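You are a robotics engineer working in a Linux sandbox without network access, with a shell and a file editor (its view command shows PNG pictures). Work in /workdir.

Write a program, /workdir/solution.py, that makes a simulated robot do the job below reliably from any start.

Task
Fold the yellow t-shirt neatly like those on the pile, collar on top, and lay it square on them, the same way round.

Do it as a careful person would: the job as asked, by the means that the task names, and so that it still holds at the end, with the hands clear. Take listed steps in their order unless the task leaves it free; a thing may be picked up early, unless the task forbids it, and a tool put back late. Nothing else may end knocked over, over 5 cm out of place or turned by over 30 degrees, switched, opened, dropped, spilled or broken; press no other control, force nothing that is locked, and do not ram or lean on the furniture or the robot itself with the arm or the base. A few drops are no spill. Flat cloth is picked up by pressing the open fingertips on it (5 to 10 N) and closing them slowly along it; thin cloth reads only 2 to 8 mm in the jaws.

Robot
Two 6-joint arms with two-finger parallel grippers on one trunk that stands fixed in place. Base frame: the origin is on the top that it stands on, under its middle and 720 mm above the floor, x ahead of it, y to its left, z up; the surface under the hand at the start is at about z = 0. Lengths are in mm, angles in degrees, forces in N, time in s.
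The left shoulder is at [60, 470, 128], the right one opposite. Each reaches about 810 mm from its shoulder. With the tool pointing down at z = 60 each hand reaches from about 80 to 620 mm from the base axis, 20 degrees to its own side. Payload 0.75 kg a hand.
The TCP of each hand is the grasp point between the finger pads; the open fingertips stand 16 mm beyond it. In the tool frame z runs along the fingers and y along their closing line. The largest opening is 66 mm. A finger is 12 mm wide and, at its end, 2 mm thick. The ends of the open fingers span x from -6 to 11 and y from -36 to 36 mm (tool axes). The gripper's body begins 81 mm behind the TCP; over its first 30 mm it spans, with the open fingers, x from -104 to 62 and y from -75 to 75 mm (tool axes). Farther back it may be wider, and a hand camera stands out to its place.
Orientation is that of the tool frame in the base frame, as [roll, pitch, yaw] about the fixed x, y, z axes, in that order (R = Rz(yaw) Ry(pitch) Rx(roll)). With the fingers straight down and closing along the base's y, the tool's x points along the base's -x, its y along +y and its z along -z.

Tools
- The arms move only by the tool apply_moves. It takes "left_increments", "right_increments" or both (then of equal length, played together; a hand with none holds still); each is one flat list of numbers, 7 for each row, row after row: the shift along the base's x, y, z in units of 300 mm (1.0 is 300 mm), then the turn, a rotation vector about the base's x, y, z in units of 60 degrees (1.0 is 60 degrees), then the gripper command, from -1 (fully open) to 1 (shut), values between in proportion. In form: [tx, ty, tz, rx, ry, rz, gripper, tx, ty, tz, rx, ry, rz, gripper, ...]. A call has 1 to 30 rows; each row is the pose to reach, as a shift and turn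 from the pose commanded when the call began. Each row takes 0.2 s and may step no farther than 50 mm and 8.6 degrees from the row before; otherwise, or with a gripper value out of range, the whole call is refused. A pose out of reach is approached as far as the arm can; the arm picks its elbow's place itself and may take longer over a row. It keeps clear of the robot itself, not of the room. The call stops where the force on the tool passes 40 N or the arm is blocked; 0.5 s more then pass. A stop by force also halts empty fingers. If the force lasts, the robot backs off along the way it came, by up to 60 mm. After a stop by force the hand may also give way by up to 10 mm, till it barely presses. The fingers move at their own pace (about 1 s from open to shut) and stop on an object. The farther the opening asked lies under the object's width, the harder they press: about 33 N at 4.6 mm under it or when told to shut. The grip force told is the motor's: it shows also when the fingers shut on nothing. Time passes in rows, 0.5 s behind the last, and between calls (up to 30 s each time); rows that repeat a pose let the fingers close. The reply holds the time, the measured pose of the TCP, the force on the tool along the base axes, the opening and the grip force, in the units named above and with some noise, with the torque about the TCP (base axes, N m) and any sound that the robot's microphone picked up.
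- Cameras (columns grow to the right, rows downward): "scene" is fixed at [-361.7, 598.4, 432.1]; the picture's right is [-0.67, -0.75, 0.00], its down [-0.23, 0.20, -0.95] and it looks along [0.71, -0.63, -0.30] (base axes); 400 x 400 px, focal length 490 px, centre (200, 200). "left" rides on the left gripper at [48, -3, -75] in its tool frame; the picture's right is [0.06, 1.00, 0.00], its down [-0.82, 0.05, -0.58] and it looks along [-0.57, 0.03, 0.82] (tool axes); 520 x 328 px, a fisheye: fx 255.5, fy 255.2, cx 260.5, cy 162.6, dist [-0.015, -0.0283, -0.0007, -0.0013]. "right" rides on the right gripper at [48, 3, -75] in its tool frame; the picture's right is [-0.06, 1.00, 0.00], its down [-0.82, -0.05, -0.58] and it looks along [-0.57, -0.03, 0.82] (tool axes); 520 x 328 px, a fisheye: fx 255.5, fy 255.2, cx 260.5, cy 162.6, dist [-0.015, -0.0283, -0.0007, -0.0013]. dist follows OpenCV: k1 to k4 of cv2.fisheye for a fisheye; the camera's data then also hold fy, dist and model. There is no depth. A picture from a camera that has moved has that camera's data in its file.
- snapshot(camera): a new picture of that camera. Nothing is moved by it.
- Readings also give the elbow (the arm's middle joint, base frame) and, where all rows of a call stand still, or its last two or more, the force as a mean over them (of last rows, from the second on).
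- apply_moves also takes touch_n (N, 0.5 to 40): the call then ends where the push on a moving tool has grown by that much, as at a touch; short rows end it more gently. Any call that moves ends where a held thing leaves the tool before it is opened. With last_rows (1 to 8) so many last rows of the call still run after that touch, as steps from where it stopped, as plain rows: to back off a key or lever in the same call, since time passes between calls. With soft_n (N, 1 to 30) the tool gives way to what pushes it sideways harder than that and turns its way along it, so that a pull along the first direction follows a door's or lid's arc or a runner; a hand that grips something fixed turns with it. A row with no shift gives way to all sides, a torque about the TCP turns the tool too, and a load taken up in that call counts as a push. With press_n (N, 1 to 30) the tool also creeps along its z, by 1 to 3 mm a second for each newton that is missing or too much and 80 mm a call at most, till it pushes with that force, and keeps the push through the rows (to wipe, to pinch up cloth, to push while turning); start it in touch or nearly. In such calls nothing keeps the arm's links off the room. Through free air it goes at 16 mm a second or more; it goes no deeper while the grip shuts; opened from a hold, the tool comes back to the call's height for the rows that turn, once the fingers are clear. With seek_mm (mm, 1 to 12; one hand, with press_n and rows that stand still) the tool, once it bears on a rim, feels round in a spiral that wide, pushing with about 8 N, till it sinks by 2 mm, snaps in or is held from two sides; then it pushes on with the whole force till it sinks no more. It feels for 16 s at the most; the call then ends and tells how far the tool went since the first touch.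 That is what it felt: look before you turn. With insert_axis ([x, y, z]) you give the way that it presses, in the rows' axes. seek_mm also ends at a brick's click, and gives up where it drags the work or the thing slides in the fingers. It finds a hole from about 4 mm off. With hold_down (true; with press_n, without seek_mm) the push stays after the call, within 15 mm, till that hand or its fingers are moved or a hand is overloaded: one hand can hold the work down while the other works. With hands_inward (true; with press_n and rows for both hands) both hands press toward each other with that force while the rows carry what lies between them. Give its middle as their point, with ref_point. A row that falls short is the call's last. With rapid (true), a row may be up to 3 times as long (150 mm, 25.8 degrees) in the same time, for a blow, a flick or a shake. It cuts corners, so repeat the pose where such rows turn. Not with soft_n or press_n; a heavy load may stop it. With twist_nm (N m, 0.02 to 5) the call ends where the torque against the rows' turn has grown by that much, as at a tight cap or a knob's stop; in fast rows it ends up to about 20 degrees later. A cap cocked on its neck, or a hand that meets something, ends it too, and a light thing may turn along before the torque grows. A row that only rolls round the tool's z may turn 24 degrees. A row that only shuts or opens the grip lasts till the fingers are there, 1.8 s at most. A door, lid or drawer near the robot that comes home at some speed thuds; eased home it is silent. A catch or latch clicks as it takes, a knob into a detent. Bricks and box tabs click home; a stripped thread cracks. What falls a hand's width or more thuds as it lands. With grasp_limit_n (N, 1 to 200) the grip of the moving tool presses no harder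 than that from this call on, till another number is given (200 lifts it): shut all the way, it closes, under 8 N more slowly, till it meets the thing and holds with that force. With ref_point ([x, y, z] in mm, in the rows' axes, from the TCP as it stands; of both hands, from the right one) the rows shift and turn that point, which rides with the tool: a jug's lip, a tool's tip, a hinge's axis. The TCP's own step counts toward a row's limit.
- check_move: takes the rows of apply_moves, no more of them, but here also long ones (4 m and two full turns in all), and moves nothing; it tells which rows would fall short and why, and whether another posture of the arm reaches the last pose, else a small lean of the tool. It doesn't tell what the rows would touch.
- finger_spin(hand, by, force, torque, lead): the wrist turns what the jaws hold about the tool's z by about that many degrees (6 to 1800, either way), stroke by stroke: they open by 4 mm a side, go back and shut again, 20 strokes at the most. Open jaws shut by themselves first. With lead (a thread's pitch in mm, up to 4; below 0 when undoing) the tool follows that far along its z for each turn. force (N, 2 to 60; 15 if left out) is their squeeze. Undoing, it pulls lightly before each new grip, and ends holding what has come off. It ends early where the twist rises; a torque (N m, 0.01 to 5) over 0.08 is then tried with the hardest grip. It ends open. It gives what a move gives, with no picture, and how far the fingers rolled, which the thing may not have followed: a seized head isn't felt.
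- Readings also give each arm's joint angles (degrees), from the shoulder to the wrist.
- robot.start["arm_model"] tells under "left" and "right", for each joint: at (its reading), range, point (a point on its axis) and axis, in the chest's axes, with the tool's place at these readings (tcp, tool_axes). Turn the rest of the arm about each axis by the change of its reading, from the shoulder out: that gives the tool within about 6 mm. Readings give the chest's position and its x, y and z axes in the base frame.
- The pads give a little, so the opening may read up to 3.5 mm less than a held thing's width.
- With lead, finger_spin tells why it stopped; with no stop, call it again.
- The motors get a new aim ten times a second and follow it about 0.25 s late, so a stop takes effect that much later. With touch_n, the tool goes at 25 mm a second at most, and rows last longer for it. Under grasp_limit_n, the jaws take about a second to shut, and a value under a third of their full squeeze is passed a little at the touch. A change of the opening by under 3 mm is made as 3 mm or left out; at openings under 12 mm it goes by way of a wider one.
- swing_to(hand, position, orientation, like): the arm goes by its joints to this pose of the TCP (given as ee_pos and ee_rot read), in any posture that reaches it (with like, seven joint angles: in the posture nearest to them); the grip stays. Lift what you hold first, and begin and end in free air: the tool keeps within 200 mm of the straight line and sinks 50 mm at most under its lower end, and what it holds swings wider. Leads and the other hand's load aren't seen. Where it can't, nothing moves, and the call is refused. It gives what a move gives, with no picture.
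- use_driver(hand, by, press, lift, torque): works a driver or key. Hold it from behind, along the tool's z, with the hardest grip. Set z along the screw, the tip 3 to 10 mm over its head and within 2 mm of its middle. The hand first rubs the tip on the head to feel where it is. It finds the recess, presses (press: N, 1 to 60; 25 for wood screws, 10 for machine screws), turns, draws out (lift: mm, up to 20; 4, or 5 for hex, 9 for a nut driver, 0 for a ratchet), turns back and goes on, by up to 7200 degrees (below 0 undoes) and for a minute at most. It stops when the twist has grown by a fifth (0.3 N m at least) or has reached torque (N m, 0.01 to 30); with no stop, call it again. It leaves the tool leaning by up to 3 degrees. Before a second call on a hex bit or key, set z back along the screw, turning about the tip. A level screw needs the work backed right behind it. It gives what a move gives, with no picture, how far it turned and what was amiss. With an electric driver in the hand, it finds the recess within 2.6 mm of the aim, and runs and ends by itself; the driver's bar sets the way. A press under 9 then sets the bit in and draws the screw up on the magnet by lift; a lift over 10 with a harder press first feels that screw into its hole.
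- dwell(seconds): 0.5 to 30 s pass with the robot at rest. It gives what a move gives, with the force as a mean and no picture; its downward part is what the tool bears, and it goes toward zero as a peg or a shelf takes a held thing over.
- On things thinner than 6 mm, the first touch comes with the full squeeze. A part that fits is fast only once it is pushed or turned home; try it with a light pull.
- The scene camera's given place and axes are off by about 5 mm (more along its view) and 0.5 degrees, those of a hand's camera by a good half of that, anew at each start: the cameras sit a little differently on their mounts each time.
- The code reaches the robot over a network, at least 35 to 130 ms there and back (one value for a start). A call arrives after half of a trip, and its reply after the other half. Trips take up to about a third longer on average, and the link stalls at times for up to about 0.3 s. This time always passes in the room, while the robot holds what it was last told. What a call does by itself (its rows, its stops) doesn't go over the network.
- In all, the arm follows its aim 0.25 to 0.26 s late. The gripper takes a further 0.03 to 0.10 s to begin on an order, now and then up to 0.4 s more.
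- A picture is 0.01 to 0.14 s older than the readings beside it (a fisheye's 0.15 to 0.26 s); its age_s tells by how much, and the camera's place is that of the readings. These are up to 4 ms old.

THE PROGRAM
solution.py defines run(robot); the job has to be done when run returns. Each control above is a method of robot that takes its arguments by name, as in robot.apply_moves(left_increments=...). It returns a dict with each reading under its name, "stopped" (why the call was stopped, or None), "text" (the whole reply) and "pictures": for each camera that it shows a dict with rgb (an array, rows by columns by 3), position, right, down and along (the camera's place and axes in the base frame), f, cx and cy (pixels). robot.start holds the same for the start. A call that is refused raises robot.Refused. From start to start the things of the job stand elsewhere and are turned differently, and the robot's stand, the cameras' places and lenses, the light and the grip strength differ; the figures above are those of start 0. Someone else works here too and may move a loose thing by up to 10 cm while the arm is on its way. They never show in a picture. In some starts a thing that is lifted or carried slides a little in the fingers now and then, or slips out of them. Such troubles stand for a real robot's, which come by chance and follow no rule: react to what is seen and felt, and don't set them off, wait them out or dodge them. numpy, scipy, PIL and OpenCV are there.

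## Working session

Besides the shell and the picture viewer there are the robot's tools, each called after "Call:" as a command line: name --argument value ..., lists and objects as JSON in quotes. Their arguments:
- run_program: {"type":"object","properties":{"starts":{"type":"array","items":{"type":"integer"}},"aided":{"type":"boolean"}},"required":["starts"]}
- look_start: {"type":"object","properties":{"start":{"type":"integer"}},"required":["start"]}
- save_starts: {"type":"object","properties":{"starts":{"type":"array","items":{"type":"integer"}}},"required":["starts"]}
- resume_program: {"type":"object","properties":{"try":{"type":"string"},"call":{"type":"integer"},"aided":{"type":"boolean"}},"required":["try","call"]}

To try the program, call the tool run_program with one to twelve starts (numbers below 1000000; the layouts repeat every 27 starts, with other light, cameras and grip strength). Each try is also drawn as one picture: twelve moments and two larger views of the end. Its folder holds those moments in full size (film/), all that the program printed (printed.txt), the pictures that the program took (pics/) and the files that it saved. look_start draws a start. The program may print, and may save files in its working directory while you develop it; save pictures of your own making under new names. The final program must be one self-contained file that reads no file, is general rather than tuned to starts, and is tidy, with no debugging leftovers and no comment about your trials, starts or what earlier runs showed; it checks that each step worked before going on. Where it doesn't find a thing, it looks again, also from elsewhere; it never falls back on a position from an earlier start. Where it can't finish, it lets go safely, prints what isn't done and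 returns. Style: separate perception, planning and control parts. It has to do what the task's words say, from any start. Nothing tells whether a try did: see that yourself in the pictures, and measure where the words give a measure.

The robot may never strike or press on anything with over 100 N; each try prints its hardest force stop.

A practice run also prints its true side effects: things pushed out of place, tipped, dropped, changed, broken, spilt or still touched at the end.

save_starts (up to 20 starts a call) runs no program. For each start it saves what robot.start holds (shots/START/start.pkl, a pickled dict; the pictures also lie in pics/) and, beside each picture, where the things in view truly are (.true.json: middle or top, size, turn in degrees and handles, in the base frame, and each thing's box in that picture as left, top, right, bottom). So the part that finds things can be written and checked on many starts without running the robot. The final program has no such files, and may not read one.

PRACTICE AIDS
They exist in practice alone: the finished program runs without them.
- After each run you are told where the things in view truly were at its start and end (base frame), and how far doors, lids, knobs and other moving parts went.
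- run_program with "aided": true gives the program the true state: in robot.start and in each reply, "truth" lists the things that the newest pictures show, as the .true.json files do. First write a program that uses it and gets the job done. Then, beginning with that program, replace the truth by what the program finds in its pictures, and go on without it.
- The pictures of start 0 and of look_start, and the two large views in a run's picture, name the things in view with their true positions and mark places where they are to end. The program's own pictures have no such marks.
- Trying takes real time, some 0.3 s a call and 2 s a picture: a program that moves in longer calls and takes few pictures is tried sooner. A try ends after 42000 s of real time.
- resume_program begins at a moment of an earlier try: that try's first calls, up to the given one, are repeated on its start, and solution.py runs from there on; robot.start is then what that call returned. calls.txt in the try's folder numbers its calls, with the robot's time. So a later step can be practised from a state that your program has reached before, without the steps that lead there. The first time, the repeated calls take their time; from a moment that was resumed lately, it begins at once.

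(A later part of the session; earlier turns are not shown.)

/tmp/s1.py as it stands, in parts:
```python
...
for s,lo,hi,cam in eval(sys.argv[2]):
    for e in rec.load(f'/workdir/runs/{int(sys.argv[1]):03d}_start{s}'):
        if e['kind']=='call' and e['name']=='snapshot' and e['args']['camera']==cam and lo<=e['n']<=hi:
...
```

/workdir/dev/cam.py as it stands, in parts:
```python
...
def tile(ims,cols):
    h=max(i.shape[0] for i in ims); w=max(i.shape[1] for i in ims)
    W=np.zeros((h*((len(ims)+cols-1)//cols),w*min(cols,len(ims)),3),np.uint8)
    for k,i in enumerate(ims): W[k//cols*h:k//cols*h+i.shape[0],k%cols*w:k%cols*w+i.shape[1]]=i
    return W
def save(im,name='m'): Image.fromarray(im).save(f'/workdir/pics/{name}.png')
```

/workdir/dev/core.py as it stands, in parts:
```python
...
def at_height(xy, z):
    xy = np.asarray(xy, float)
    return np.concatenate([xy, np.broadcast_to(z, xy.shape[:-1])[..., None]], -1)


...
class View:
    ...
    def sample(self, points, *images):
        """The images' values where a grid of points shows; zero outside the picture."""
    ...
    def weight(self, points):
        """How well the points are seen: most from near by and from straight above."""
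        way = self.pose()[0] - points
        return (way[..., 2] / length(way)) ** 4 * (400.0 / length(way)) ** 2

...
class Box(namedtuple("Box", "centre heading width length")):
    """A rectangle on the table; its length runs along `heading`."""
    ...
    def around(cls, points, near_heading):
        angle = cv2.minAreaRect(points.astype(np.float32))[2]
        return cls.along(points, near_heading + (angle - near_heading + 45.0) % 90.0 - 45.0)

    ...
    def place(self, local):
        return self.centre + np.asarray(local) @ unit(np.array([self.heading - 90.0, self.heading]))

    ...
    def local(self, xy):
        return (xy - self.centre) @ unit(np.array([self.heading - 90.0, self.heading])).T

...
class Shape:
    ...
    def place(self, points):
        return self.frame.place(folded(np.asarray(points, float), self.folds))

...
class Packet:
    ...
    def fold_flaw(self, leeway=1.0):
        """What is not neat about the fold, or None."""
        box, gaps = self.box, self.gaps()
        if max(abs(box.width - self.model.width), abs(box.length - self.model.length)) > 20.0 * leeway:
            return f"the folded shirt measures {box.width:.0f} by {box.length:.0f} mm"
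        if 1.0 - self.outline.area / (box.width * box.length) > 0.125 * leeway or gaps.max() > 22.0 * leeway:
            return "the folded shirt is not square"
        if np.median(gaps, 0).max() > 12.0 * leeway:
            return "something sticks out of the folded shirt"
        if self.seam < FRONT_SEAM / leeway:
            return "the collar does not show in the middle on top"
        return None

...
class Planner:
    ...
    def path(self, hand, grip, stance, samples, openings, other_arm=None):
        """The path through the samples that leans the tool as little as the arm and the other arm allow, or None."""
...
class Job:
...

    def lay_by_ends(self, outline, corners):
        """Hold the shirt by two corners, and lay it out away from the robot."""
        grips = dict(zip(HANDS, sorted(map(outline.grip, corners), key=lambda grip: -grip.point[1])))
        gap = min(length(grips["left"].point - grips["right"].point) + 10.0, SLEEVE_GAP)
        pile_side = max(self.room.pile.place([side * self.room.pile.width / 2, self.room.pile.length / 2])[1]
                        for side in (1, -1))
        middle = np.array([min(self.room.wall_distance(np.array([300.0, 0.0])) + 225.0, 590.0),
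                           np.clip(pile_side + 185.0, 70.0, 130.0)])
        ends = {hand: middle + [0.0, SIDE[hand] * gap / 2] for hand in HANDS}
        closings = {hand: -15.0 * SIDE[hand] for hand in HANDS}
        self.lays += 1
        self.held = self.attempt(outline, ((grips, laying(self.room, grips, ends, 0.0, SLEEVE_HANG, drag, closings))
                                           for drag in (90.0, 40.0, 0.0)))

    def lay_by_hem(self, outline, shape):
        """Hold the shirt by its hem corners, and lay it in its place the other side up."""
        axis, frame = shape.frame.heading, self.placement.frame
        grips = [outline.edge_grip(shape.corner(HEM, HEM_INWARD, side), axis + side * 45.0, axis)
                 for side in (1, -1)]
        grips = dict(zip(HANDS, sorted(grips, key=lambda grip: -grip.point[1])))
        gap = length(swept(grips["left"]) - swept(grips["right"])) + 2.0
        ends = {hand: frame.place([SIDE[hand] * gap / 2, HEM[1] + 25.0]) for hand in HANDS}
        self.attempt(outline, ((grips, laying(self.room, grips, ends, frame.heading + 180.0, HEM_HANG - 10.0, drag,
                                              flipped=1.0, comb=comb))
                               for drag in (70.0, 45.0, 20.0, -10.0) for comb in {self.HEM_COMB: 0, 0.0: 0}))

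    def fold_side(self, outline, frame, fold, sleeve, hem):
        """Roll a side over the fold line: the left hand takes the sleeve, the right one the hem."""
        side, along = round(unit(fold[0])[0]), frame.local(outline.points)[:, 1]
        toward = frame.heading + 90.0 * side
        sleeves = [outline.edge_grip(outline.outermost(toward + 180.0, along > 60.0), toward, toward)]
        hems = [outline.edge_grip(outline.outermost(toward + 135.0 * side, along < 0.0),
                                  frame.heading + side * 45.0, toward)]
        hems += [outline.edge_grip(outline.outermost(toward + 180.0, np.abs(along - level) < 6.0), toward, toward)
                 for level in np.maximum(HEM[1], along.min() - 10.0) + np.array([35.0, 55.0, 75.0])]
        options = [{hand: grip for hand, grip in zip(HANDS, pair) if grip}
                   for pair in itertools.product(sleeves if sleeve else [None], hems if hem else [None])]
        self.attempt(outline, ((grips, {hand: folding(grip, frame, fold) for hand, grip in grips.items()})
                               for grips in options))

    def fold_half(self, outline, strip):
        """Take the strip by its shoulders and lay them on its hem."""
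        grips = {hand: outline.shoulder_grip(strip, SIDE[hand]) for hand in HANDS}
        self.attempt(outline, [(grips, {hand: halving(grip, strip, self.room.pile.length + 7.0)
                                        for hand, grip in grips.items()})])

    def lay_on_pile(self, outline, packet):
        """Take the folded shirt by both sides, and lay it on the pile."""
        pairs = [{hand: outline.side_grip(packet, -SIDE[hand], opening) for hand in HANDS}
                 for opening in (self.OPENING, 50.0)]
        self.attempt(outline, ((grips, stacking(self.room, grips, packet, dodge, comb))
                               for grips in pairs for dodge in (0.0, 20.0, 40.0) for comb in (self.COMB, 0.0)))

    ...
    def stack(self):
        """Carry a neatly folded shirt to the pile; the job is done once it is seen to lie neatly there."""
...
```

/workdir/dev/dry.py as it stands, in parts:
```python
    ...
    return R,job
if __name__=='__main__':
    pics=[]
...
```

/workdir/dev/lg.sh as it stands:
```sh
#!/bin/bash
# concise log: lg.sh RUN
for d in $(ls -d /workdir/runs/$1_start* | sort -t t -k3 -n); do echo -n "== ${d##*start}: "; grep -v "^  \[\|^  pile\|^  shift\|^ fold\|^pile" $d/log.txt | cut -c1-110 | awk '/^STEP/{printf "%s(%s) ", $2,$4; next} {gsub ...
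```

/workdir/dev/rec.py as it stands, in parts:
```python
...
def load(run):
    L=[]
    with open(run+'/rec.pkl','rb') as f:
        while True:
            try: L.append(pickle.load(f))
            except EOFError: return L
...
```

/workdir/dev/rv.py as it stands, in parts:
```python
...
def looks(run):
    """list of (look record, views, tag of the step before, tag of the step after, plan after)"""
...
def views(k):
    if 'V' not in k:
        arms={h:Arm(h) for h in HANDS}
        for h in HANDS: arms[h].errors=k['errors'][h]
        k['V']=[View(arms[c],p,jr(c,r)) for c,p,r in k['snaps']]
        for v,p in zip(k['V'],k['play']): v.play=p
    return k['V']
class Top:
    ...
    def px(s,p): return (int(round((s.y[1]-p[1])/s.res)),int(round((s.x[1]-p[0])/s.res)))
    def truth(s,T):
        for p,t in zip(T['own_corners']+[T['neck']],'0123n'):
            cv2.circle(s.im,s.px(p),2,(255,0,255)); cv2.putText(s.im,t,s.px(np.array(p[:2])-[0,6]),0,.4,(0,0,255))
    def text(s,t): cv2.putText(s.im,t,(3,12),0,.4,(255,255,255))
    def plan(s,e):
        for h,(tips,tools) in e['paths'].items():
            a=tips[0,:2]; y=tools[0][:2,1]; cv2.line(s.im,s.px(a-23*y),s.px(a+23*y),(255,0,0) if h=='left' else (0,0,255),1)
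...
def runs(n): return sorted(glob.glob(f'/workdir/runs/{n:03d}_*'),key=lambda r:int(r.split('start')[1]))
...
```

```bash
cd /workdir; dev/lg.sh 028 | sed 's/lay_by_ends/E/g; s/lay_by_hem/H/g; s/fold_side/S/g; s/fold_half/HALF/g; s/lay_on_pile/P/g; s/the folded shirt//g; s/|Starting again:[^|]*|//g; s/drag/D/g'
```

```text
== 28: |VARIANT 1 25.0 60.0 1.4 18.0| D(54) E(87) H(122) S(155) S(185) HALF(216) | strip [375.7 65.3 114.8 185.3 440.3]| | packet [369.6 55.3 291.5] 209x230 f0.90 g6/17 s4.0 None| P(255) |ON PILE [ 4.3 7.1 -7.8] 203x230 f0.86 g6/18 s3.9  is not square|  |VARIANT 1 0.0 52.0 2.1 8.0| D(295) E(333) E(355) E(390) D(424) E(457) E(491) E(525) D(559) E(592) |CUT| 
== 29: |VARIANT 2 0.0 60.0 2.1 8.0| D(54) E(75) H(98) H(133) D(167) E(201) E(223) H(246) S(280) S(310) HALF(341) | strip [384.2 45.6 115.7 186.7 439.9]| | packet [408.3 35. 289.7] 195x219 f0.92 g4/8 s3.5 None| P(382) |ON PILE [-13.1 1.9 0.7] 194x215 f0.89 g3/16 s5.8 None| |PLACE OK|  |VARIANT 2 25.0 52.0 1.4 18.0| D(423) |Setback: the fingers caught no cloth| D(457) D(491) E(524) E(546) E(569) |CUT| 
== 31: |VARIANT 4 25.0 52.0 2.1 18.0| D(54) E(87) H(109) S(143) S(173) HALF(204) | strip [386.7 62.9 110.7 198.6 436.4]| | packet [384.5 54.9 285.6] 207x223 f0.89 g3/12 s2.5 None| P(243) |ON PILE [2.7 3.2 8.2] 206x219 f0.88 g2/11 s4.6 None| |PLACE the shirt does not lie square on the pile|  |VARIANT 4 0.0 60.0 1.4 8.0| D(295) E(316) E(339) E(362) H(385) S(420) S(450) HALF(481) | strip [379.3 72.2 120. 186. 437.2]| | packet [385.8 70.3 296.4] 188x223 f0.90 g5/11 s3.0 None| P(520) |ON PILE [-8.5 4.1 3.9] 190x215 f0.87 g3/22 s19.4  is not square|  |VARIANT 4 25.0 52.0 2.1 18.0| D(559) |CUT| 
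== 35: |VARIANT 8 0.0 60.0 1.4 18.0| D(54) E(87) H(109) S(144) S(174) HALF(205) | strip [377.1 81.2 115.7 190.8 434.8]| | packet [390.4 72. 287.7] 203x222 f0.86 g16/19 s4.0 something sticks out of |  |VARIANT 8 25.0 52.0 2.1 8.0| D(246) E(278) E(300) E(323) H(346) S(381) S(411) HALF(442) | strip [386.2 79.1 114.9 192.7 434.4]| | packet [387.9 73.5 292.9] 192x214 f0.93 g2/4 s1.3 the collar does not show in the middle on top|  |VARIANT 8 0.0 60.0 1.4 18.0| D(484) E(516) E(538) |CUT| 
== 37: |VARIANT 10 0.0 52.0 2.1 8.0| D(42) E(76) E(98) E(133) H(155) D(155) E(188) E(210) E(245) H(279) D(313) E(334) E(357) E(392) H(414) D(414) E(447) H(481) D(514) |CUT| 
== 38: |VARIANT 11 0.0 52.0 1.4 18.0| D(54) D(87) E(120) H(142) D(177) E(211) H(233) S(267) S(297) HALF(328) | strip [378.6 70.7 120. 175.6 437.1]| | packet [383. 53. 294.3] 188x220 f0.91 g4/9 s4.3 None| P(369) |ON PILE [-3.1 5.3 0.4] 184x216 f0.87 g7/15 s3.4  is not square|  |VARIANT 11 25.0 60.0 2.1 8.0| D(408) E(442) E(464) E(487) D(510) E(543) |CUT| 
== 40: |VARIANT 13 25.0 52.0 1.4 8.0| D(54) E(87) H(109) S(143) S(173) HALF(204) | strip [375.2 61. 116.4 185.2 436.9]| | packet [388.9 57. 292.4] 208x227 f0.92 g3/7 s4.8 None| P(246) |ON PILE [1. 9.4 1.2] 213x226 f0.89 g3/15 s5.4  measures 213 by 226 mm|  |VARIANT 13 0.0 60.0 2.1 18.0| D(285) E(319) E(341) E(365) H(388) S(422) S(452) HALF(483) | strip [378. 66.3 115.7 188.5 438. ]| | packet [378.8 58. 289.7] 196x225 f0.91 g4/15 s5.0 None| P(523) |ON PILE [-2.9 5.1 5.9] 192x226 f0.89 g5/17 s6.1 None| |PLACE OK| |DONE| 
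== 41: |VARIANT 14 25.0 60.0 1.4 8.0| D(54) E(75) H(99) S(133) S(163) HALF(194) | strip [274. -26.5 87. 182. 434.9]| | packet [270.7 -55.6 256.2] 200x225 f0.89 g4/10 s3.5 None| P(234) |ON PILE [-28.6 18.6 -14.5] 228x207 f0.71 g15/52 s5.6  measures 228 by 207 mm|  |VARIANT 14 0.0 52.0 2.1 18.0| D(287) |Setback: the shirt is no longer where it was seen| D(313) E(335) E(371) E(393) D(429) E(450) E(474) E(497) D(520) E(542) |CUT| 
== 42: |VARIANT 15 25.0 60.0 2.1 8.0| D(54) E(87) H(109) S(143) S(173) HALF(204) | strip [377.7 65.4 124. 196.5 429.6]| | packet [387.7 54.1 302.2] 204x227 f0.90 g3/10 s4.1 None| P(243) |ON PILE [-5.6 5.3 1.5] 195x229 f0.89 g2/12 s3.4 None| |PLACE OK|  |VARIANT 15 0.0 52.0 1.4 18.0| D(283) |Setback: the fingers caught no cloth| D(313) D(347) D(380) D(413) E(446) E(468) E(491) D(514) |Setback: the fingers caught no cloth| D(530) E(563) E(585) |CUT| 
== 43: |VARIANT 16 0.0 60.0 2.1 18.0| D(42) E(75) H(97) S(131) S(161) HALF(191) | strip [375.2 72.4 115.6 188.3 433.8]| | packet [378.8 59.6 290.3] 185x210 f0.92 g4/6 s4.1 None| P(232) |ON PILE [-3.4 4.4 -3.2] 185x210 f0.90 g2/12 s2.9 the collar does not show in the middle on top|  |VARIANT 16 25.0 52.0 1.4 8.0| D(271) E(293) E(317) E(340) H(364) S(399) S(429) HALF(460) | strip [375.5 70. 115.5 179.6 439.5]| | packet [382. 61.6 290.9] 183x220 f0.95 g0/3 s5.2 None| P(500) |ON PILE [-5.5 4.3 3.3] 185x220 f0.88 g5/15 s20.6 None| |PLACE OK| |DONE| 
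== 48: |VARIANT 21 25.0 52.0 2.1 18.0| D(54) E(75) H(98) S(133) S(163) HALF(194) | strip [374.2 40.5 106.7 185. 436.3]| | packet [377.8 28. 282.1] 203x228 f0.90 g3/12 s2.8 None| P(234) |ON PILE [ 1.5 -10.2 -30.4] 258x261 f0.71 g26/80 s0.8  measures 258 by 261 mm|  |VARIANT 21 0.0 60.0 1.4 8.0| D(286) E(309) E(332) E(355) H(378) S(412) S(442) HALF(472) | strip [366.1 47.8 112.4 189. 432.4]| | packet [380. 40.1 286.6] 199x219 f0.93 g3/10 s4.4 None| P(513) |ON PILE [17.3 1.6 -3.3] 248x219 f0.75 g41/47 s-0.0  measures 248 by 219 mm|  |VARIANT 21 25.0 52.0 2.1 18.0| D(566) |CUT| 
== 49: |VARIANT 22 0.0 52.0 1.4 8.0| D(54) E(75) H(100) S(136) S(166) HALF(197) | strip [375.4 79. 115.4 188.9 428.3]| | packet [381.3 72.5 296.4] 190x227 f0.94 g1/6 s4.1 None| P(239) |ON PILE [-32.7 -22.4 -39.3] 230x305 f0.68 g31/81 s0.0  measures 230 by 305 mm|  |VARIANT 22 25.0 60.0 2.1 18.0| D(290) E(313) E(336) E(359) D(384) E(406) E(430) E(454) D(478) E(501) |CUT| 
```

```bash
cd /workdir; cat dev/rv.py; cat /tmp/k0.py /tmp/k1.py; cat dev/rec.py
```

```text
"""viewer for recorded runs"""
import sys,glob; sys.path.insert(0,'/workdir/dev')
from core import *
import rec
from cam import tile,save
from t1 import jr
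def looks(run):
    """list of (look record, views, tag of the step before, tag of the step after, plan after)"""
    L=rec.load(run); out=[]; snaps=[]; read=None; tag='start'
    for e in L:
        if e['kind']=='call':
            if e['name']=='snapshot':
                c=e['args']['camera']
                if c!='scene': snaps.append((c,e['reply']['pictures'][c],read))
            else: read=e['reply']
        elif e['kind']=='look':
            out.append(dict(e,snaps=snaps[-e['nviews']:],before=tag,plans=[]))
        elif e['kind']=='plan':
            tag=e['tag']
            if out: out[-1]['plans'].append(e)
    return out
def views(k):
    if 'V' not in k:
        arms={h:Arm(h) for h in HANDS}
        for h in HANDS: arms[h].errors=k['errors'][h]
        k['V']=[View(arms[c],p,jr(c,r)) for c,p,r in k['snaps']]
        for v,p in zip(k['V'],k['play']): v.play=p
    return k['V']
class Top:
    def __init__(s,V,h=3,x=(80,680),y=(-250,430),res=2.,power=2):
        s.x,s.y,s.res=x,y,res
        X,Y=np.meshgrid(np.arange(x[1],x[0],-res),np.arange(y[1],y[0],-res),indexing='ij'); P=at_height(np.stack([X,Y],-1),h); acc=0;tot=0
        for v in V:
            rgb,o=v.sample(P,v.picture['rgb'],v.open); w=(v.weight(P)**power*(o>.99))[...,None]; acc=acc+rgb*w; tot=tot+w
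        s.im=np.ascontiguousarray((acc/(tot+1e-30)).astype(np.uint8))
    def px(s,p): return (int(round((s.y[1]-p[1])/s.res)),int(round((s.x[1]-p[0])/s.res)))
    def truth(s,T):
        for p,t in zip(T['own_corners']+[T['neck']],'0123n'):
            cv2.circle(s.im,s.px(p),2,(255,0,255)); cv2.putText(s.im,t,s.px(np.array(p[:2])-[0,6]),0,.4,(0,0,255))
    def text(s,t): cv2.putText(s.im,t,(3,12),0,.4,(255,255,255))
    def plan(s,e):
        for h,(tips,tools) in e['paths'].items():
            a=tips[0,:2]; y=tools[0][:2,1]; cv2.line(s.im,s.px(a-23*y),s.px(a+23*y),(255,0,0) if h=='left' else (0,0,255),1)
    def poly(s,P,col=(255,255,255),closed=True): cv2.polylines(s.im,[np.array([s.px(p) for p in P])],closed,col)
def scenes(run,lo=0,hi=999):
    return [(e['n'],e['tag'],e['reply']['pictures']['scene']['rgb']) for e in rec.load(run) if e['kind']=='call' and e['name']=='snapshot' and e['args']['camera']=='scene' and lo<=e['n']<=hi]
def runs(n): return sorted(glob.glob(f'/workdir/runs/{n:03d}_*'),key=lambda r:int(r.split('start')[1]))
def sheet(n,sel,cols,name='a',starts=None,**kw):
    ims=[]
    for r in runs(n):
        if starts and int(r.split('start')[1]) not in starts: continue
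        for i,k in enumerate(looks(r)):
            if sel(i,k):
                t=Top(views(k),k['height'],**kw)
                if k['truth']: t.truth(k['truth'])
                t.text(f"{r.split('start')[1]}#{i} {k['before']}")
                for e in k['plans']: t.plan(e)
                ims.append(t.im)
    save(tile(ims,cols),name); return len(ims)
def hovers(run):
    """(plan, hand, view, truth, look) of the close looks"""
    L=rec.load(run); out=[]; plan=None; left=[]; K=iter(looks(run))
    for e in L:
        if e['kind']=='look': k=next(K)
        elif e['kind']=='plan': plan=e; left=list(e['paths'])
        elif e['kind']=='call':
            if e['name']!='snapshot':
                read=e['reply']
                if any(v[-1]>.99 for n,v in e['args'].items() if 'increments' in n): left=[]
            elif e['args']['camera'] in left:
                h=e['args']['camera']; a=Arm(h); a.errors=k['errors'][h]; left.remove(h)
                out.append((plan,h,View(a,e['reply']['pictures'][h],jr(h,read)),k['truth'],k))
    return out
def story(n,starts,first,cols,name='a',**kw):
    """one row a try: the looks from the step `first` on, leaving out those after which nothing moved"""
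    ims=[]
    for r in runs(n):
        s=int(r.split('start')[1])
        if s not in starts: continue
        K=looks(r); i0=[i for i,k in enumerate(K) if k['before']==first][-1]; row=[]
        for i in range(i0,len(K)):
            k=K[i]
            if i+1<len(K) and k['truth'] and np.abs(np.subtract(k['truth']['own_corners'],K[i+1]['truth']['own_corners'])).max()<3: continue
            t=Top(views(k),k['height'],**kw)
            if k['truth']: t.truth(k['truth'])
            t.text(f"{s}#{i} {k['before']}")
            for e in k['plans']: t.plan(e)
            row.append(t.im)
        ims+=(row+[row[0]*0]*cols)[:cols]
    save(tile(ims,cols),name)
def zoom(n,items,cols,name='a',half=160,res=.9,power=3):
    """items: (start, tag): the first look after the last step with that tag, centred on the shirt"""
    ims=[]
    for s,tag in items:
        K=[k for k in looks(f'/workdir/runs/{n:03d}_start{s}') if k['before']==tag]
        if not K: continue
        k=K[-1]; c=k['points'].mean(0)
        t=Top(views(k),k['height'],x=(c[0]-half,c[0]+half),y=(c[1]-half,c[1]+half),res=res,power=power)
        t.im=t.im[:int(2*half/res),:int(2*half/res)].copy()
        if k['truth']: t.truth(k['truth'])
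        t.text(f'{s} {tag}'); ims.append(t.im)
    save(tile(ims,cols),name)
import sys,pickle; sys.path.insert(0,'/workdir/dev')
from rv import *
out=[]
for n in map(int,sys.argv[1:]):
  for r in runs(n):
    try: K=looks(r)
    except Exception as e: continue
    for i,k in enumerate(K):
        if k['before'] in('fold_half','lay_on_pile') and k['truth'] and (i==0 or K[i-1]['before']!=k['before']):
            c=k['points'].mean(0); p=Box(*k['pile']); on=p.distance(c)<-20
            B=Box.around(k['points'],p.heading if on else -62.)
            if max(B.width,B.length)<275:
                k=dict(k,name=f"{n}/{r.split('start')[1]}{'P' if on else ''}",on=on,plans=[]); out.append(k)
pickle.dump(out,open('/tmp/packets.pkl','wb')); print(len(out),[k['name'] for k in out])
import sys,pickle; sys.path.insert(0,'/workdir/dev')
from rv import *
K=pickle.load(open('/tmp/packets.pkl','rb'))
def upright(V,B,h,half=135,res=1.05,power=4):
    X,Y=np.meshgrid(np.arange(-half,half,res),np.arange(half,-half,-res)); P=at_height(B.place(np.stack([X,Y],-1)),h); acc=tot=0
    for v in V:
        rgb,o=v.sample(P,v.picture['rgb'],v.open); w=(v.weight(P)**power*(o>.99))[...,None]; acc=acc+rgb*w; tot=tot+w
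    return np.ascontiguousarray((acc/(tot+1e-30)).astype(np.uint8)),lambda l:(int((l[0]+half)/res),int((half-l[1])/res))
ims=[]
for k in K:
    V=views(k); p=Box(*k['pile']); h=k['top']+14. if k['on'] else 14.
    o=Outline(V,h); B=Box.around(o.points,p.heading if k['on'] else -62.)
    w,l=B.width/2,B.length/2; t=np.linspace(0,1,20)[:,None]
    E=[[-w,15-l]+t*[0,2*l-75],[w,15-l]+t*[0,2*l-75],[15-w,-l]+t*[2*w-30,0],[15-w,l]+t*[2*w-30,0]]
    g=np.array([o.distance(B.place(e)) for e in E])
    im,px=upright(V,B,h+6); n=B.local(np.array(k['truth']['neck'][:2])); cv2.circle(im,px(n),2,(255,0,255)); cv2.rectangle(im,px([-w,-l]),px([w,l]),(255,255,255))
    cv2.putText(im,f"{k['name']} {B.width:.0f}x{B.length:.0f} f{o.area/B.width/B.length:.2f} z{k['truth']['top_z']-42*k['on']:.0f}",(2,12),0,.42,(255,255,255))
    cv2.putText(im,f"{np.median(g,1).round().astype(int)} {g.max(1).round().astype(int)}",(2,252),0,.4,(255,255,255)); ims.append(im)
save(tile(ims[:24],6),'a'); save(tile(ims[24:],6),'b')
"""practice-only recorder: wraps the robot, logs calls, pictures and truth"""
import pickle,time,json,builtins,numpy as np
np.set_printoptions(precision=1,suppress=True,linewidth=200)
def log(*a):
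    with open('log.txt','a') as f: builtins.print(*a,file=f)
def dump(x):
    with open('rec.pkl','ab') as f: pickle.dump(x,f)
def load(run):
    L=[]
    with open(run+'/rec.pkl','rb') as f:
        while True:
            try: L.append(pickle.load(f))
            except EOFError: return L
def layout(robot):
    p=np.array(robot.start['left_ee_pos']+robot.start['right_ee_pos'])
    P=[pickle.load(open(f'/workdir/shots/{i}/start.pkl','rb')) for i in range(27)]
    return int(np.argmin([np.abs(np.array(s['left_ee_pos']+s['right_ee_pos'])-p).sum() for s in P]))
class Rec:
    def __init__(s,robot):
        s.r=robot; s.start=robot.start; s.Refused=robot.Refused; s.n=0; s.t0=time.time(); s.Y=None; s.tag=''; s.shut=False
    def note(s,name,a,r):
        s.n+=1
        for t in r.get('truth') or []:
            if t['name'][0]=='y': s.Y=t
        dump(dict(kind='call',n=s.n,name=name,args=a,tag=s.tag,reply={k:v for k,v in r.items() if k!='pictures' or name=='snapshot'}))
    def __getattr__(s,name):
        def f(**a):
            t=time.time(); r=getattr(s.r,name)(**a); s.note(name,a,r)
            if name=='apply_moves':
                H=[h for h in('left','right') if h+'_increments' in a]
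                g=[a[h+'_increments'][-1] for h in H]
                if max(g)>-.99 or r['stopped'] or 'reach' in r['text']:
                    log(f"  [{s.n}] t={r['time_s']} real {time.time()-t:.0f}",*[f"{h[0]} {np.array(r[h+'_ee_pos'])} F{np.array(r[h+'_wrist_force'])} w{r[h+'_grip_width']}" for h in H],r['stopped'] or '',*[f'{k}:{v}' for k,v in r.items() if 'reach' in k or 'sound' in k])
                shut=max(g)>.99
                if shut or s.shut:
                    s.snapshot(camera='scene')
                    if s.tag not in('drag','lay_by_ends'):
                        for h in H: s.snapshot(camera=h)
                s.shut=shut
            return r
        return f
```

```bash
cd /workdir; cat > /tmp/p1.py <<'E'
import sys,pickle; sys.path.insert(0,'/workdir/dev')
from rv import *
def upright(V,B,h,half=150,res=1.15,power=4):
    X,Y=np.meshgrid(np.arange(-half,half,res),np.arange(half,-half,-res)); P=at_height(B.place(np.stack([X,Y],-1)),h); acc=tot=0
    for v in V:
        rgb,o=v.sample(P,v.picture['rgb'],v.open); w=(v.weight(P)**power*(o>.99))[...,None]; acc=acc+rgb*w; tot=tot+w
    return np.ascontiguousarray((acc/(tot+1e-30)).astype(np.uint8)),lambda l:(int((l[0]+half)/res),int((half-l[1])/res))
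if __name__=='__main__':
  ims=[]
  for n in map(int,sys.argv[1:]):
    for r in runs(n):
        K=looks(r); s=r.split('start')[1]
        for i,k in enumerate(K):
            if k['before']=='fold_half' and K[i-1]['before']!='fold_half':
                B=Box.around(k['points'],k['shape'][0][1]+180); im,px=upright(views(k),B,18.); cv2.putText(im,f"{s}#{i} {B.width:.0f}x{B.length:.0f} z{k['truth']['top_z']:.0f}",(2,12),0,.42,(255,255,255))
                for e in k['plans']:
                    if e['tag']=='lay_on_pile':
                        for h,(tips,tools) in e['paths'].items():
                            g=e['grips'][h]; a=g[0]; y=tools[0][:2,1]; cv2.line(im,px(B.local(a-g[6]/2*y)),px(B.local(a+g[6]/2*y)),(255,0,0) if h=='left' else (0,0,255),1)
                ims.append(im)
                if i+1<len(K) and K[i+1]['before']=='lay_on_pile':
                    k=K[i+1]; p=Box(*k['pile']); im,px=upright(views(k),p,k['top']+16.); cv2.rectangle(im,px([-94,-114]),px([94,114]),(255,255,255)); cv2.putText(im,f"P z{k['truth']['top_z']:.0f}",(2,12),0,.42,(255,255,255)); ims.append(im)
                else: ims.append(im*0)
  save(tile(ims,6),'a')
E
python3 /tmp/p1.py 28
```

```text
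(no output)
```

View /workdir/pics/a.png

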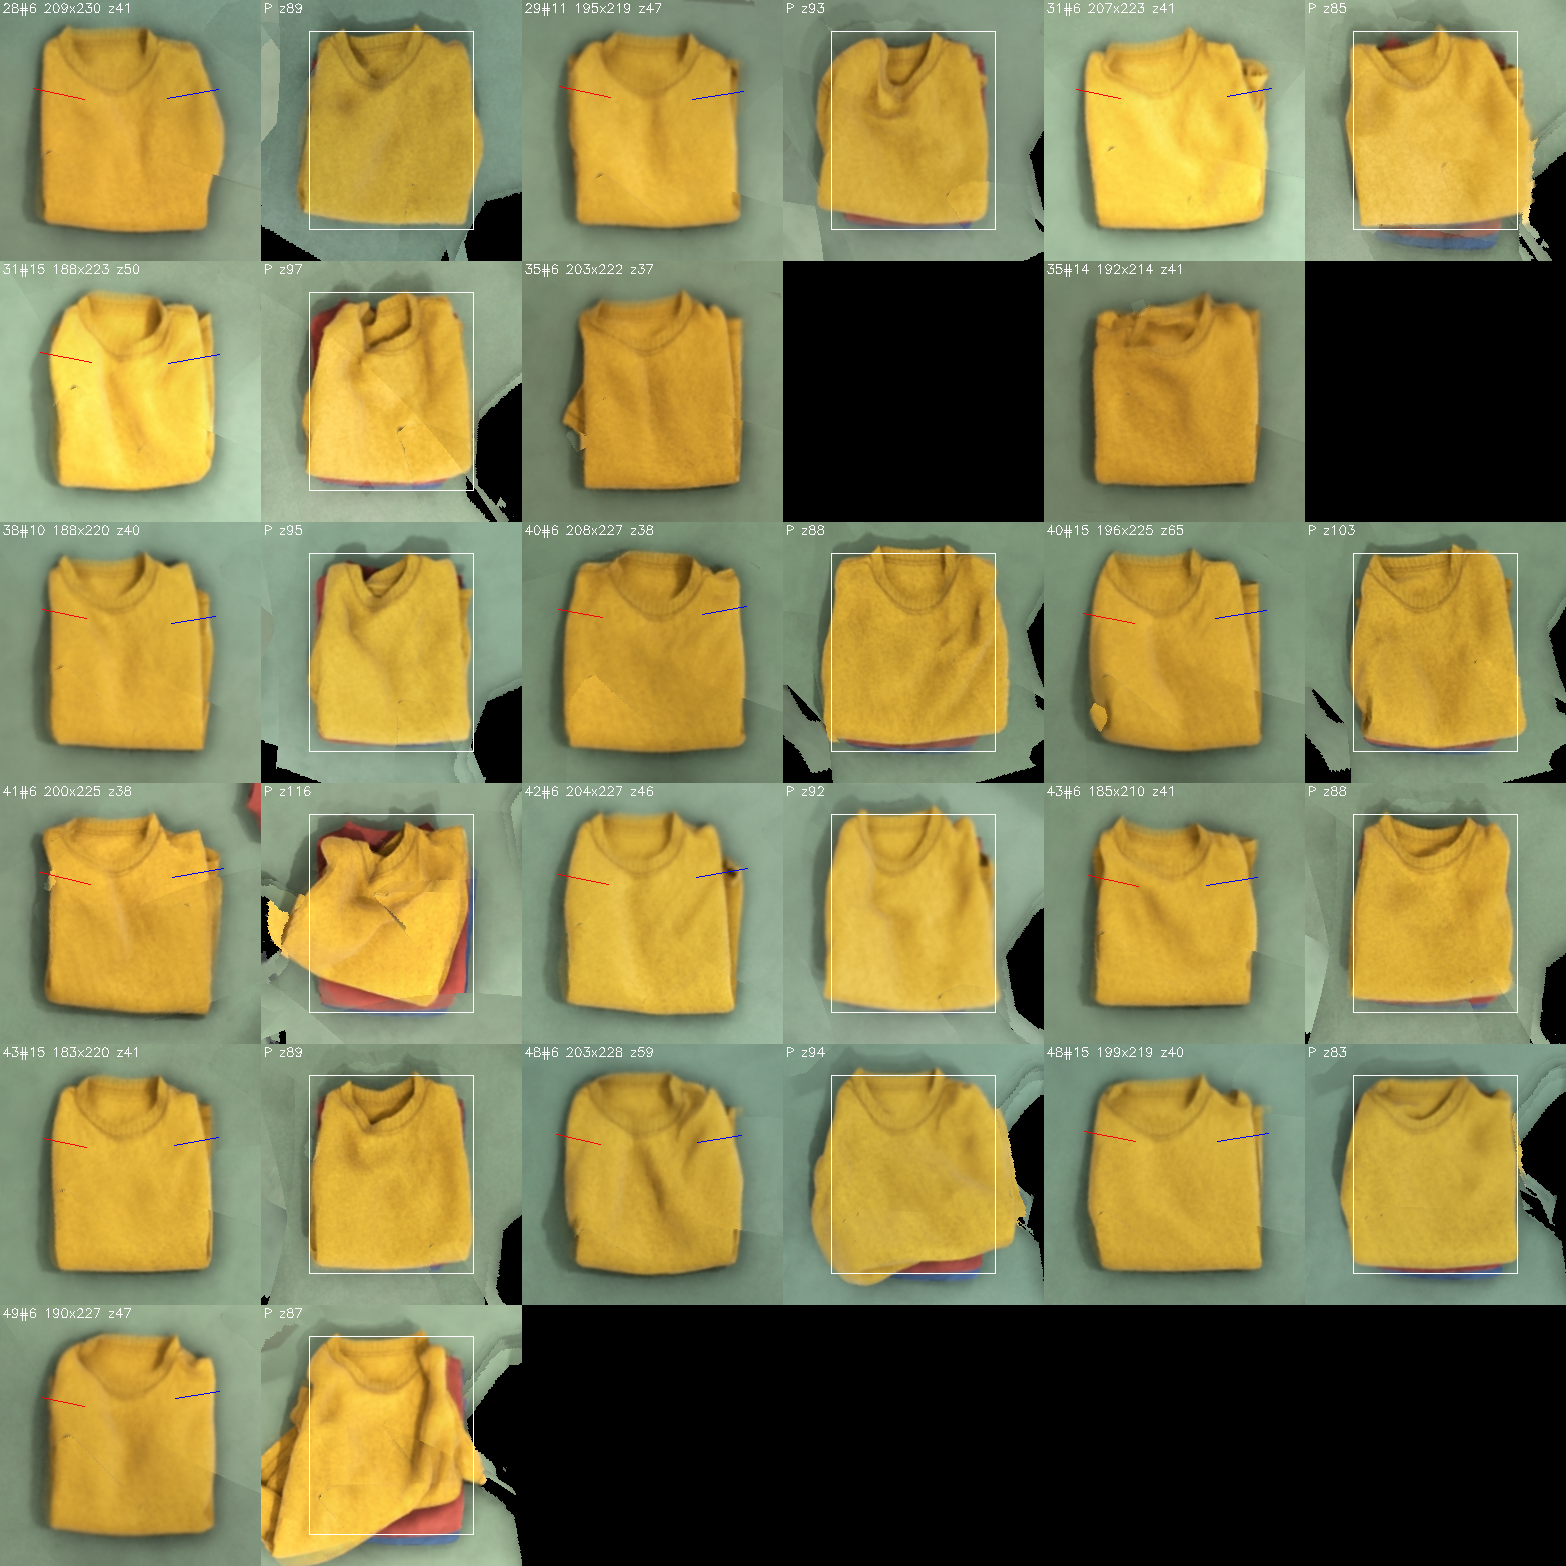

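```bash
cd /workdir; cat > /tmp/r1.py <<'E'
import sys,pickle; sys.path.insert(0,'/workdir/dev')
from rv import *
def rows(n,items,cols,name='a',res=3.):
    ims=[]
    for s,lo in items:
        K=looks(f'/workdir/runs/{n:03d}_start{s}'); row=[]
        for i in range(lo,min(len(K),lo+cols)):
            k=K[i]; t=Top(views(k),k['height'],x=(60,680),y=(-230,470),res=res)
            if k['truth']: t.truth(k['truth'])
            t.text(f"{s}#{i} {k['before']} {k['truth']['lies_open']}")
            for e in k['plans']: t.plan(e)
            row.append(t.im)
        ims+=(row+[row[0]*0]*cols)[:cols]
    save(tile(ims,cols),name)
if __name__=='__main__': rows(int(sys.argv[1]),eval(sys.argv[2]),int(sys.argv[3]))
E
python3 /tmp/r1.py 28 "[(37,1),(37,8),(28,8),(49,8),(41,9),(29,1),(38,1)]" 7
```

```text
(no output)
```

View /workdir/pics/a.png

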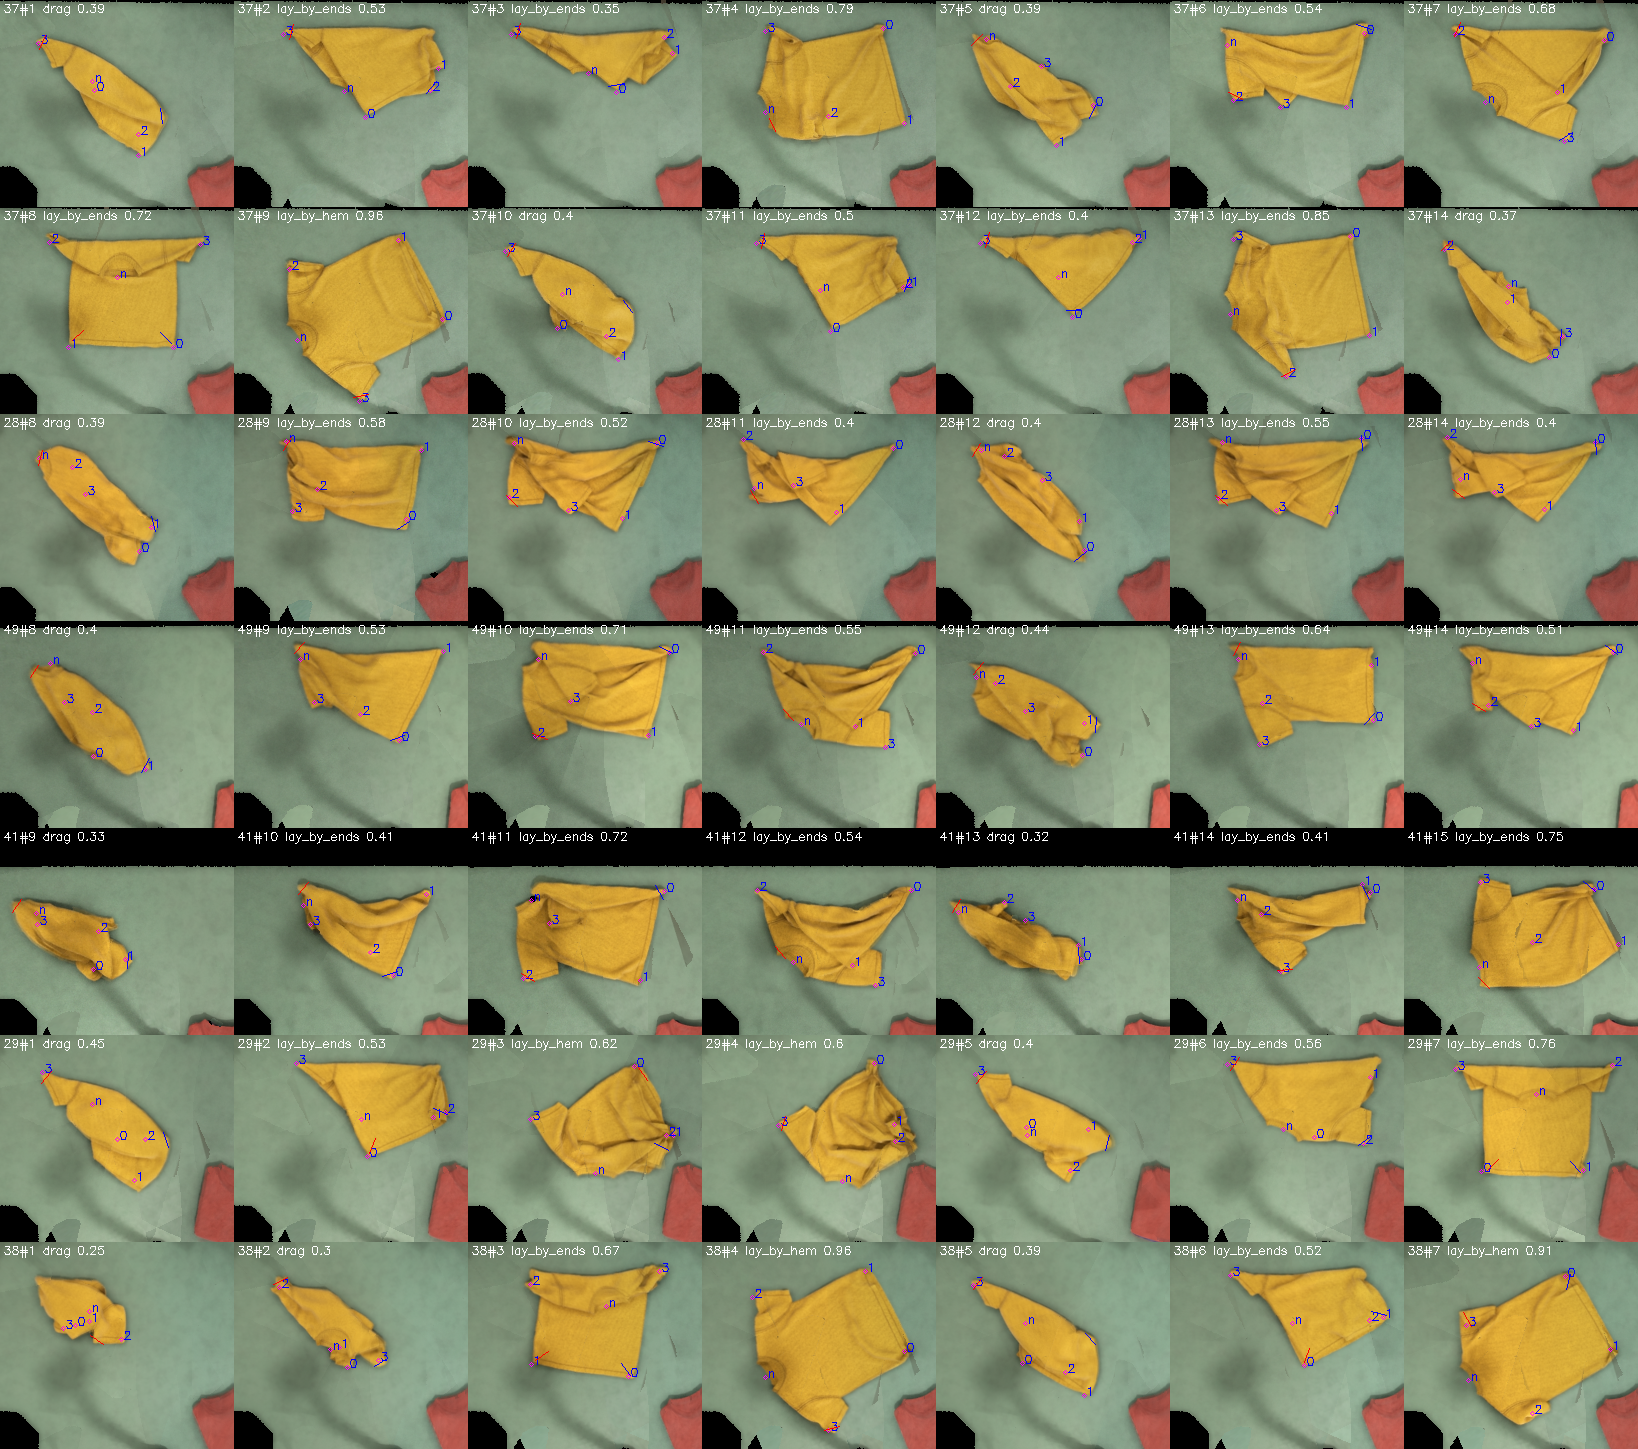

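```bash
cd /workdir; cat /tmp/s1.py; cat > /tmp/t1x.py <<'E'
import sys; sys.path.insert(0,'/workdir/dev')
from rv import *
ims=[]
for s,lo,hi in eval(sys.argv[2]):
    row=[]
    for e in rec.load(f'/workdir/runs/{int(sys.argv[1]):03d}_start{s}'):
        if e['kind']=='call' and e['name']=='snapshot' and lo<=e['n']<=hi and e['args']['camera']=='scene':
            im=cv2.resize(np.ascontiguousarray(e['reply']['pictures']['scene']['rgb'][110:330,100:400]),None,fx=1.35,fy=1.35); cv2.putText(im,f"{s} @{e['n']}",(3,12),0,.45,(255,255,255)); row.append(im)
    ims+=(row+[row[0]*0]*4)[:4]
save(tile(ims,4),'a')
E
python3 /tmp/t1x.py 28 "[(41,243,258),(48,243,258),(49,247,262),(48,522,537)]"; for s in "41 234 260" "48 234 260" "49 239 264" "48 513 538"; do set -- $s; awk -v a=$2 -v b=$3 -F'[][]' '/^  \[/{if($2>=a&&$2<=b)print}' runs/028_start$1/log.txt | sed 's/ real [0-9]*//; s/  */ /g' | cut -c1-130| tail -5; echo; done
```

```text
import sys; sys.path.insert(0,'/workdir/dev')
from rv import *
ims=[]
for s,lo,hi,cam in eval(sys.argv[2]):
    for e in rec.load(f'/workdir/runs/{int(sys.argv[1]):03d}_start{s}'):
        if e['kind']=='call' and e['name']=='snapshot' and e['args']['camera']==cam and lo<=e['n']<=hi:
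            im=np.array(e['reply']['pictures'][cam]['rgb'])
            im=cv2.resize(im[60:330,60:330],(378,378),interpolation=cv2.INTER_CUBIC) if cam=='scene' else cv2.resize(im[:,96:424],(378,378),interpolation=cv2.INTER_CUBIC)
            cv2.putText(im,f"{s} {e['n']} {cam}",(3,14),0,.5,(255,255,255)); ims.append(im)
save(tile(ims,4),'a')
 [240] t=332.1 l [ 320.1 -101.1 20.9] F[ 0.1 -0.3 9.6] w8.5 r [206.2 -74.8 24.4] F[-0.3 -2.7 11.3] w7.4 
 [244] t=333.1 l [ 320.1 -101.1 21. ] F[0.1 0. 9.1] w8.5 r [206.1 -74.7 24.4] F[-0.1 -2.4 10. ] w7.4 
 [248] t=337.6 l [ -83.9 -105.2 224.3] F[ 0.5 5. -1.5] w7.8 r [-101.9 -207.5 237.7] F[ 3.1 -2.8 -2.3] w7.4 
 [252] t=340.2 l [ 43.5 -129.4 76.8] F[-1.3 -0.6 2.9] w7.8 r [ 30.9 -239.8 75.9] F[-0.9 0.3 2. ] w7.0 
 [256] t=342.3 l [ 50.2 -121.6 125.6] F[ 0. -0.6 -2.4] w45.5 r [ 37.1 -243.5 132.4] F[-0.9 -1.7 -1.6] w46.2 

 [240] t=329.7 l [455.2 20. 15.6] F[-0.6 0.5 6.1] w4.3 r [321.2 -21.3 25.4] F[-1.9 -1.3 8.7] w7.9 
 [244] t=331.0 l [455.4 19.9 15.7] F[ 3.3 -3.8 7.1] w4.3 r [321.2 -21.2 25.5] F[-1.6 -1. 7.6] w7.9 
 [248] t=335.4 l [ -25.6 -147.2 221.9] F[ 2.1 8.6 -3. ] w4.3 r [ -50.7 -305.9 240.1] F[-0.5 2. 0.7] w7.6 
 [252] t=338.4 l [ 104.6 -166.2 66. ] F[ 0.9 -2.2 1.9] w4.3 r [ 88.9 -315.4 78.8] F[-0.1 0.9 1.9] w7.6 
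 [256] t=340.7 l [ 113. -149.8 120.8] F[ 0. 0. -2.4] w35.3 r [ 88.7 -316.8 131.8] F[ 0.3 -1. -2.8] w35.3 

 [244] t=297.8 l [455.5 69.4 28.8] F[ 1.9 -3.4 8.7] w4.6 r [346.5 0.4 24.6] F[-3.8 -5.5 7.6] w4.0 
 [248] t=298.8 l [455.5 69.3 28.8] F[ 1.1 -3.1 10. ] w4.6 r [346.6 0.5 24.7] F[-3.3 -5.4 7.6] w4.0 
 [252] t=302.9 l [ -16.4 -158.9 234.7] F[ 1.3 8.2 -3.4] w4.0 r [ -26.3 -305.6 235.2] F[-1.5 2.5 2.1] w3.6 
 [256] t=305.4 l [ 116.5 -184.3 74.4] F[-1.5 -1.1 2.6] w4.0 r [ 111.2 -318.3 75.7] F[-1.5 -0.1 0. ] w3.6 
 [260] t=307.3 l [ 123.8 -176.3 129.1] F[ 0.3 -1.6 -2.9] w30.0 r [ 114. -320.2 129. ] F[-0.9 -0.8 -2. ] w29.7 

 [519] t=699.2 l [443.5 30. 16.6] F[ 0.5 -2. 9.3] w6.5 r [333.5 -15. 25.8] F[-2.2 -3.5 7.5] w7.2 
 [523] t=700.5 l [443.4 30. 16.7] F[ 0.5 -2. 9. ] w6.5 r [333.6 -14.9 25.9] F[-1.4 -4. 8.2] w7.2 
 [527] t=705.0 l [ -21.9 -163.5 224.6] F[ 0.3 1.6 -0.3] w6.1 r [ -52.2 -293.1 237.4] F[-1. 3.5 1.9] w6.8 
 [531] t=707.9 l [ 99.5 -181.9 67.1] F[-1.3 -1.9 2.7] w6.1 r [ 85.7 -306. 78.8] F[-0.7 2.2 2.4] w6.8 
 [535] t=710.1 l [ 106.8 -173.7 117.2] F[-0.6 1.5 -4.1] w41.0 r [ 86.5 -308.2 131.5] F[-1.2 0.4 -1.6] w40.7 
```

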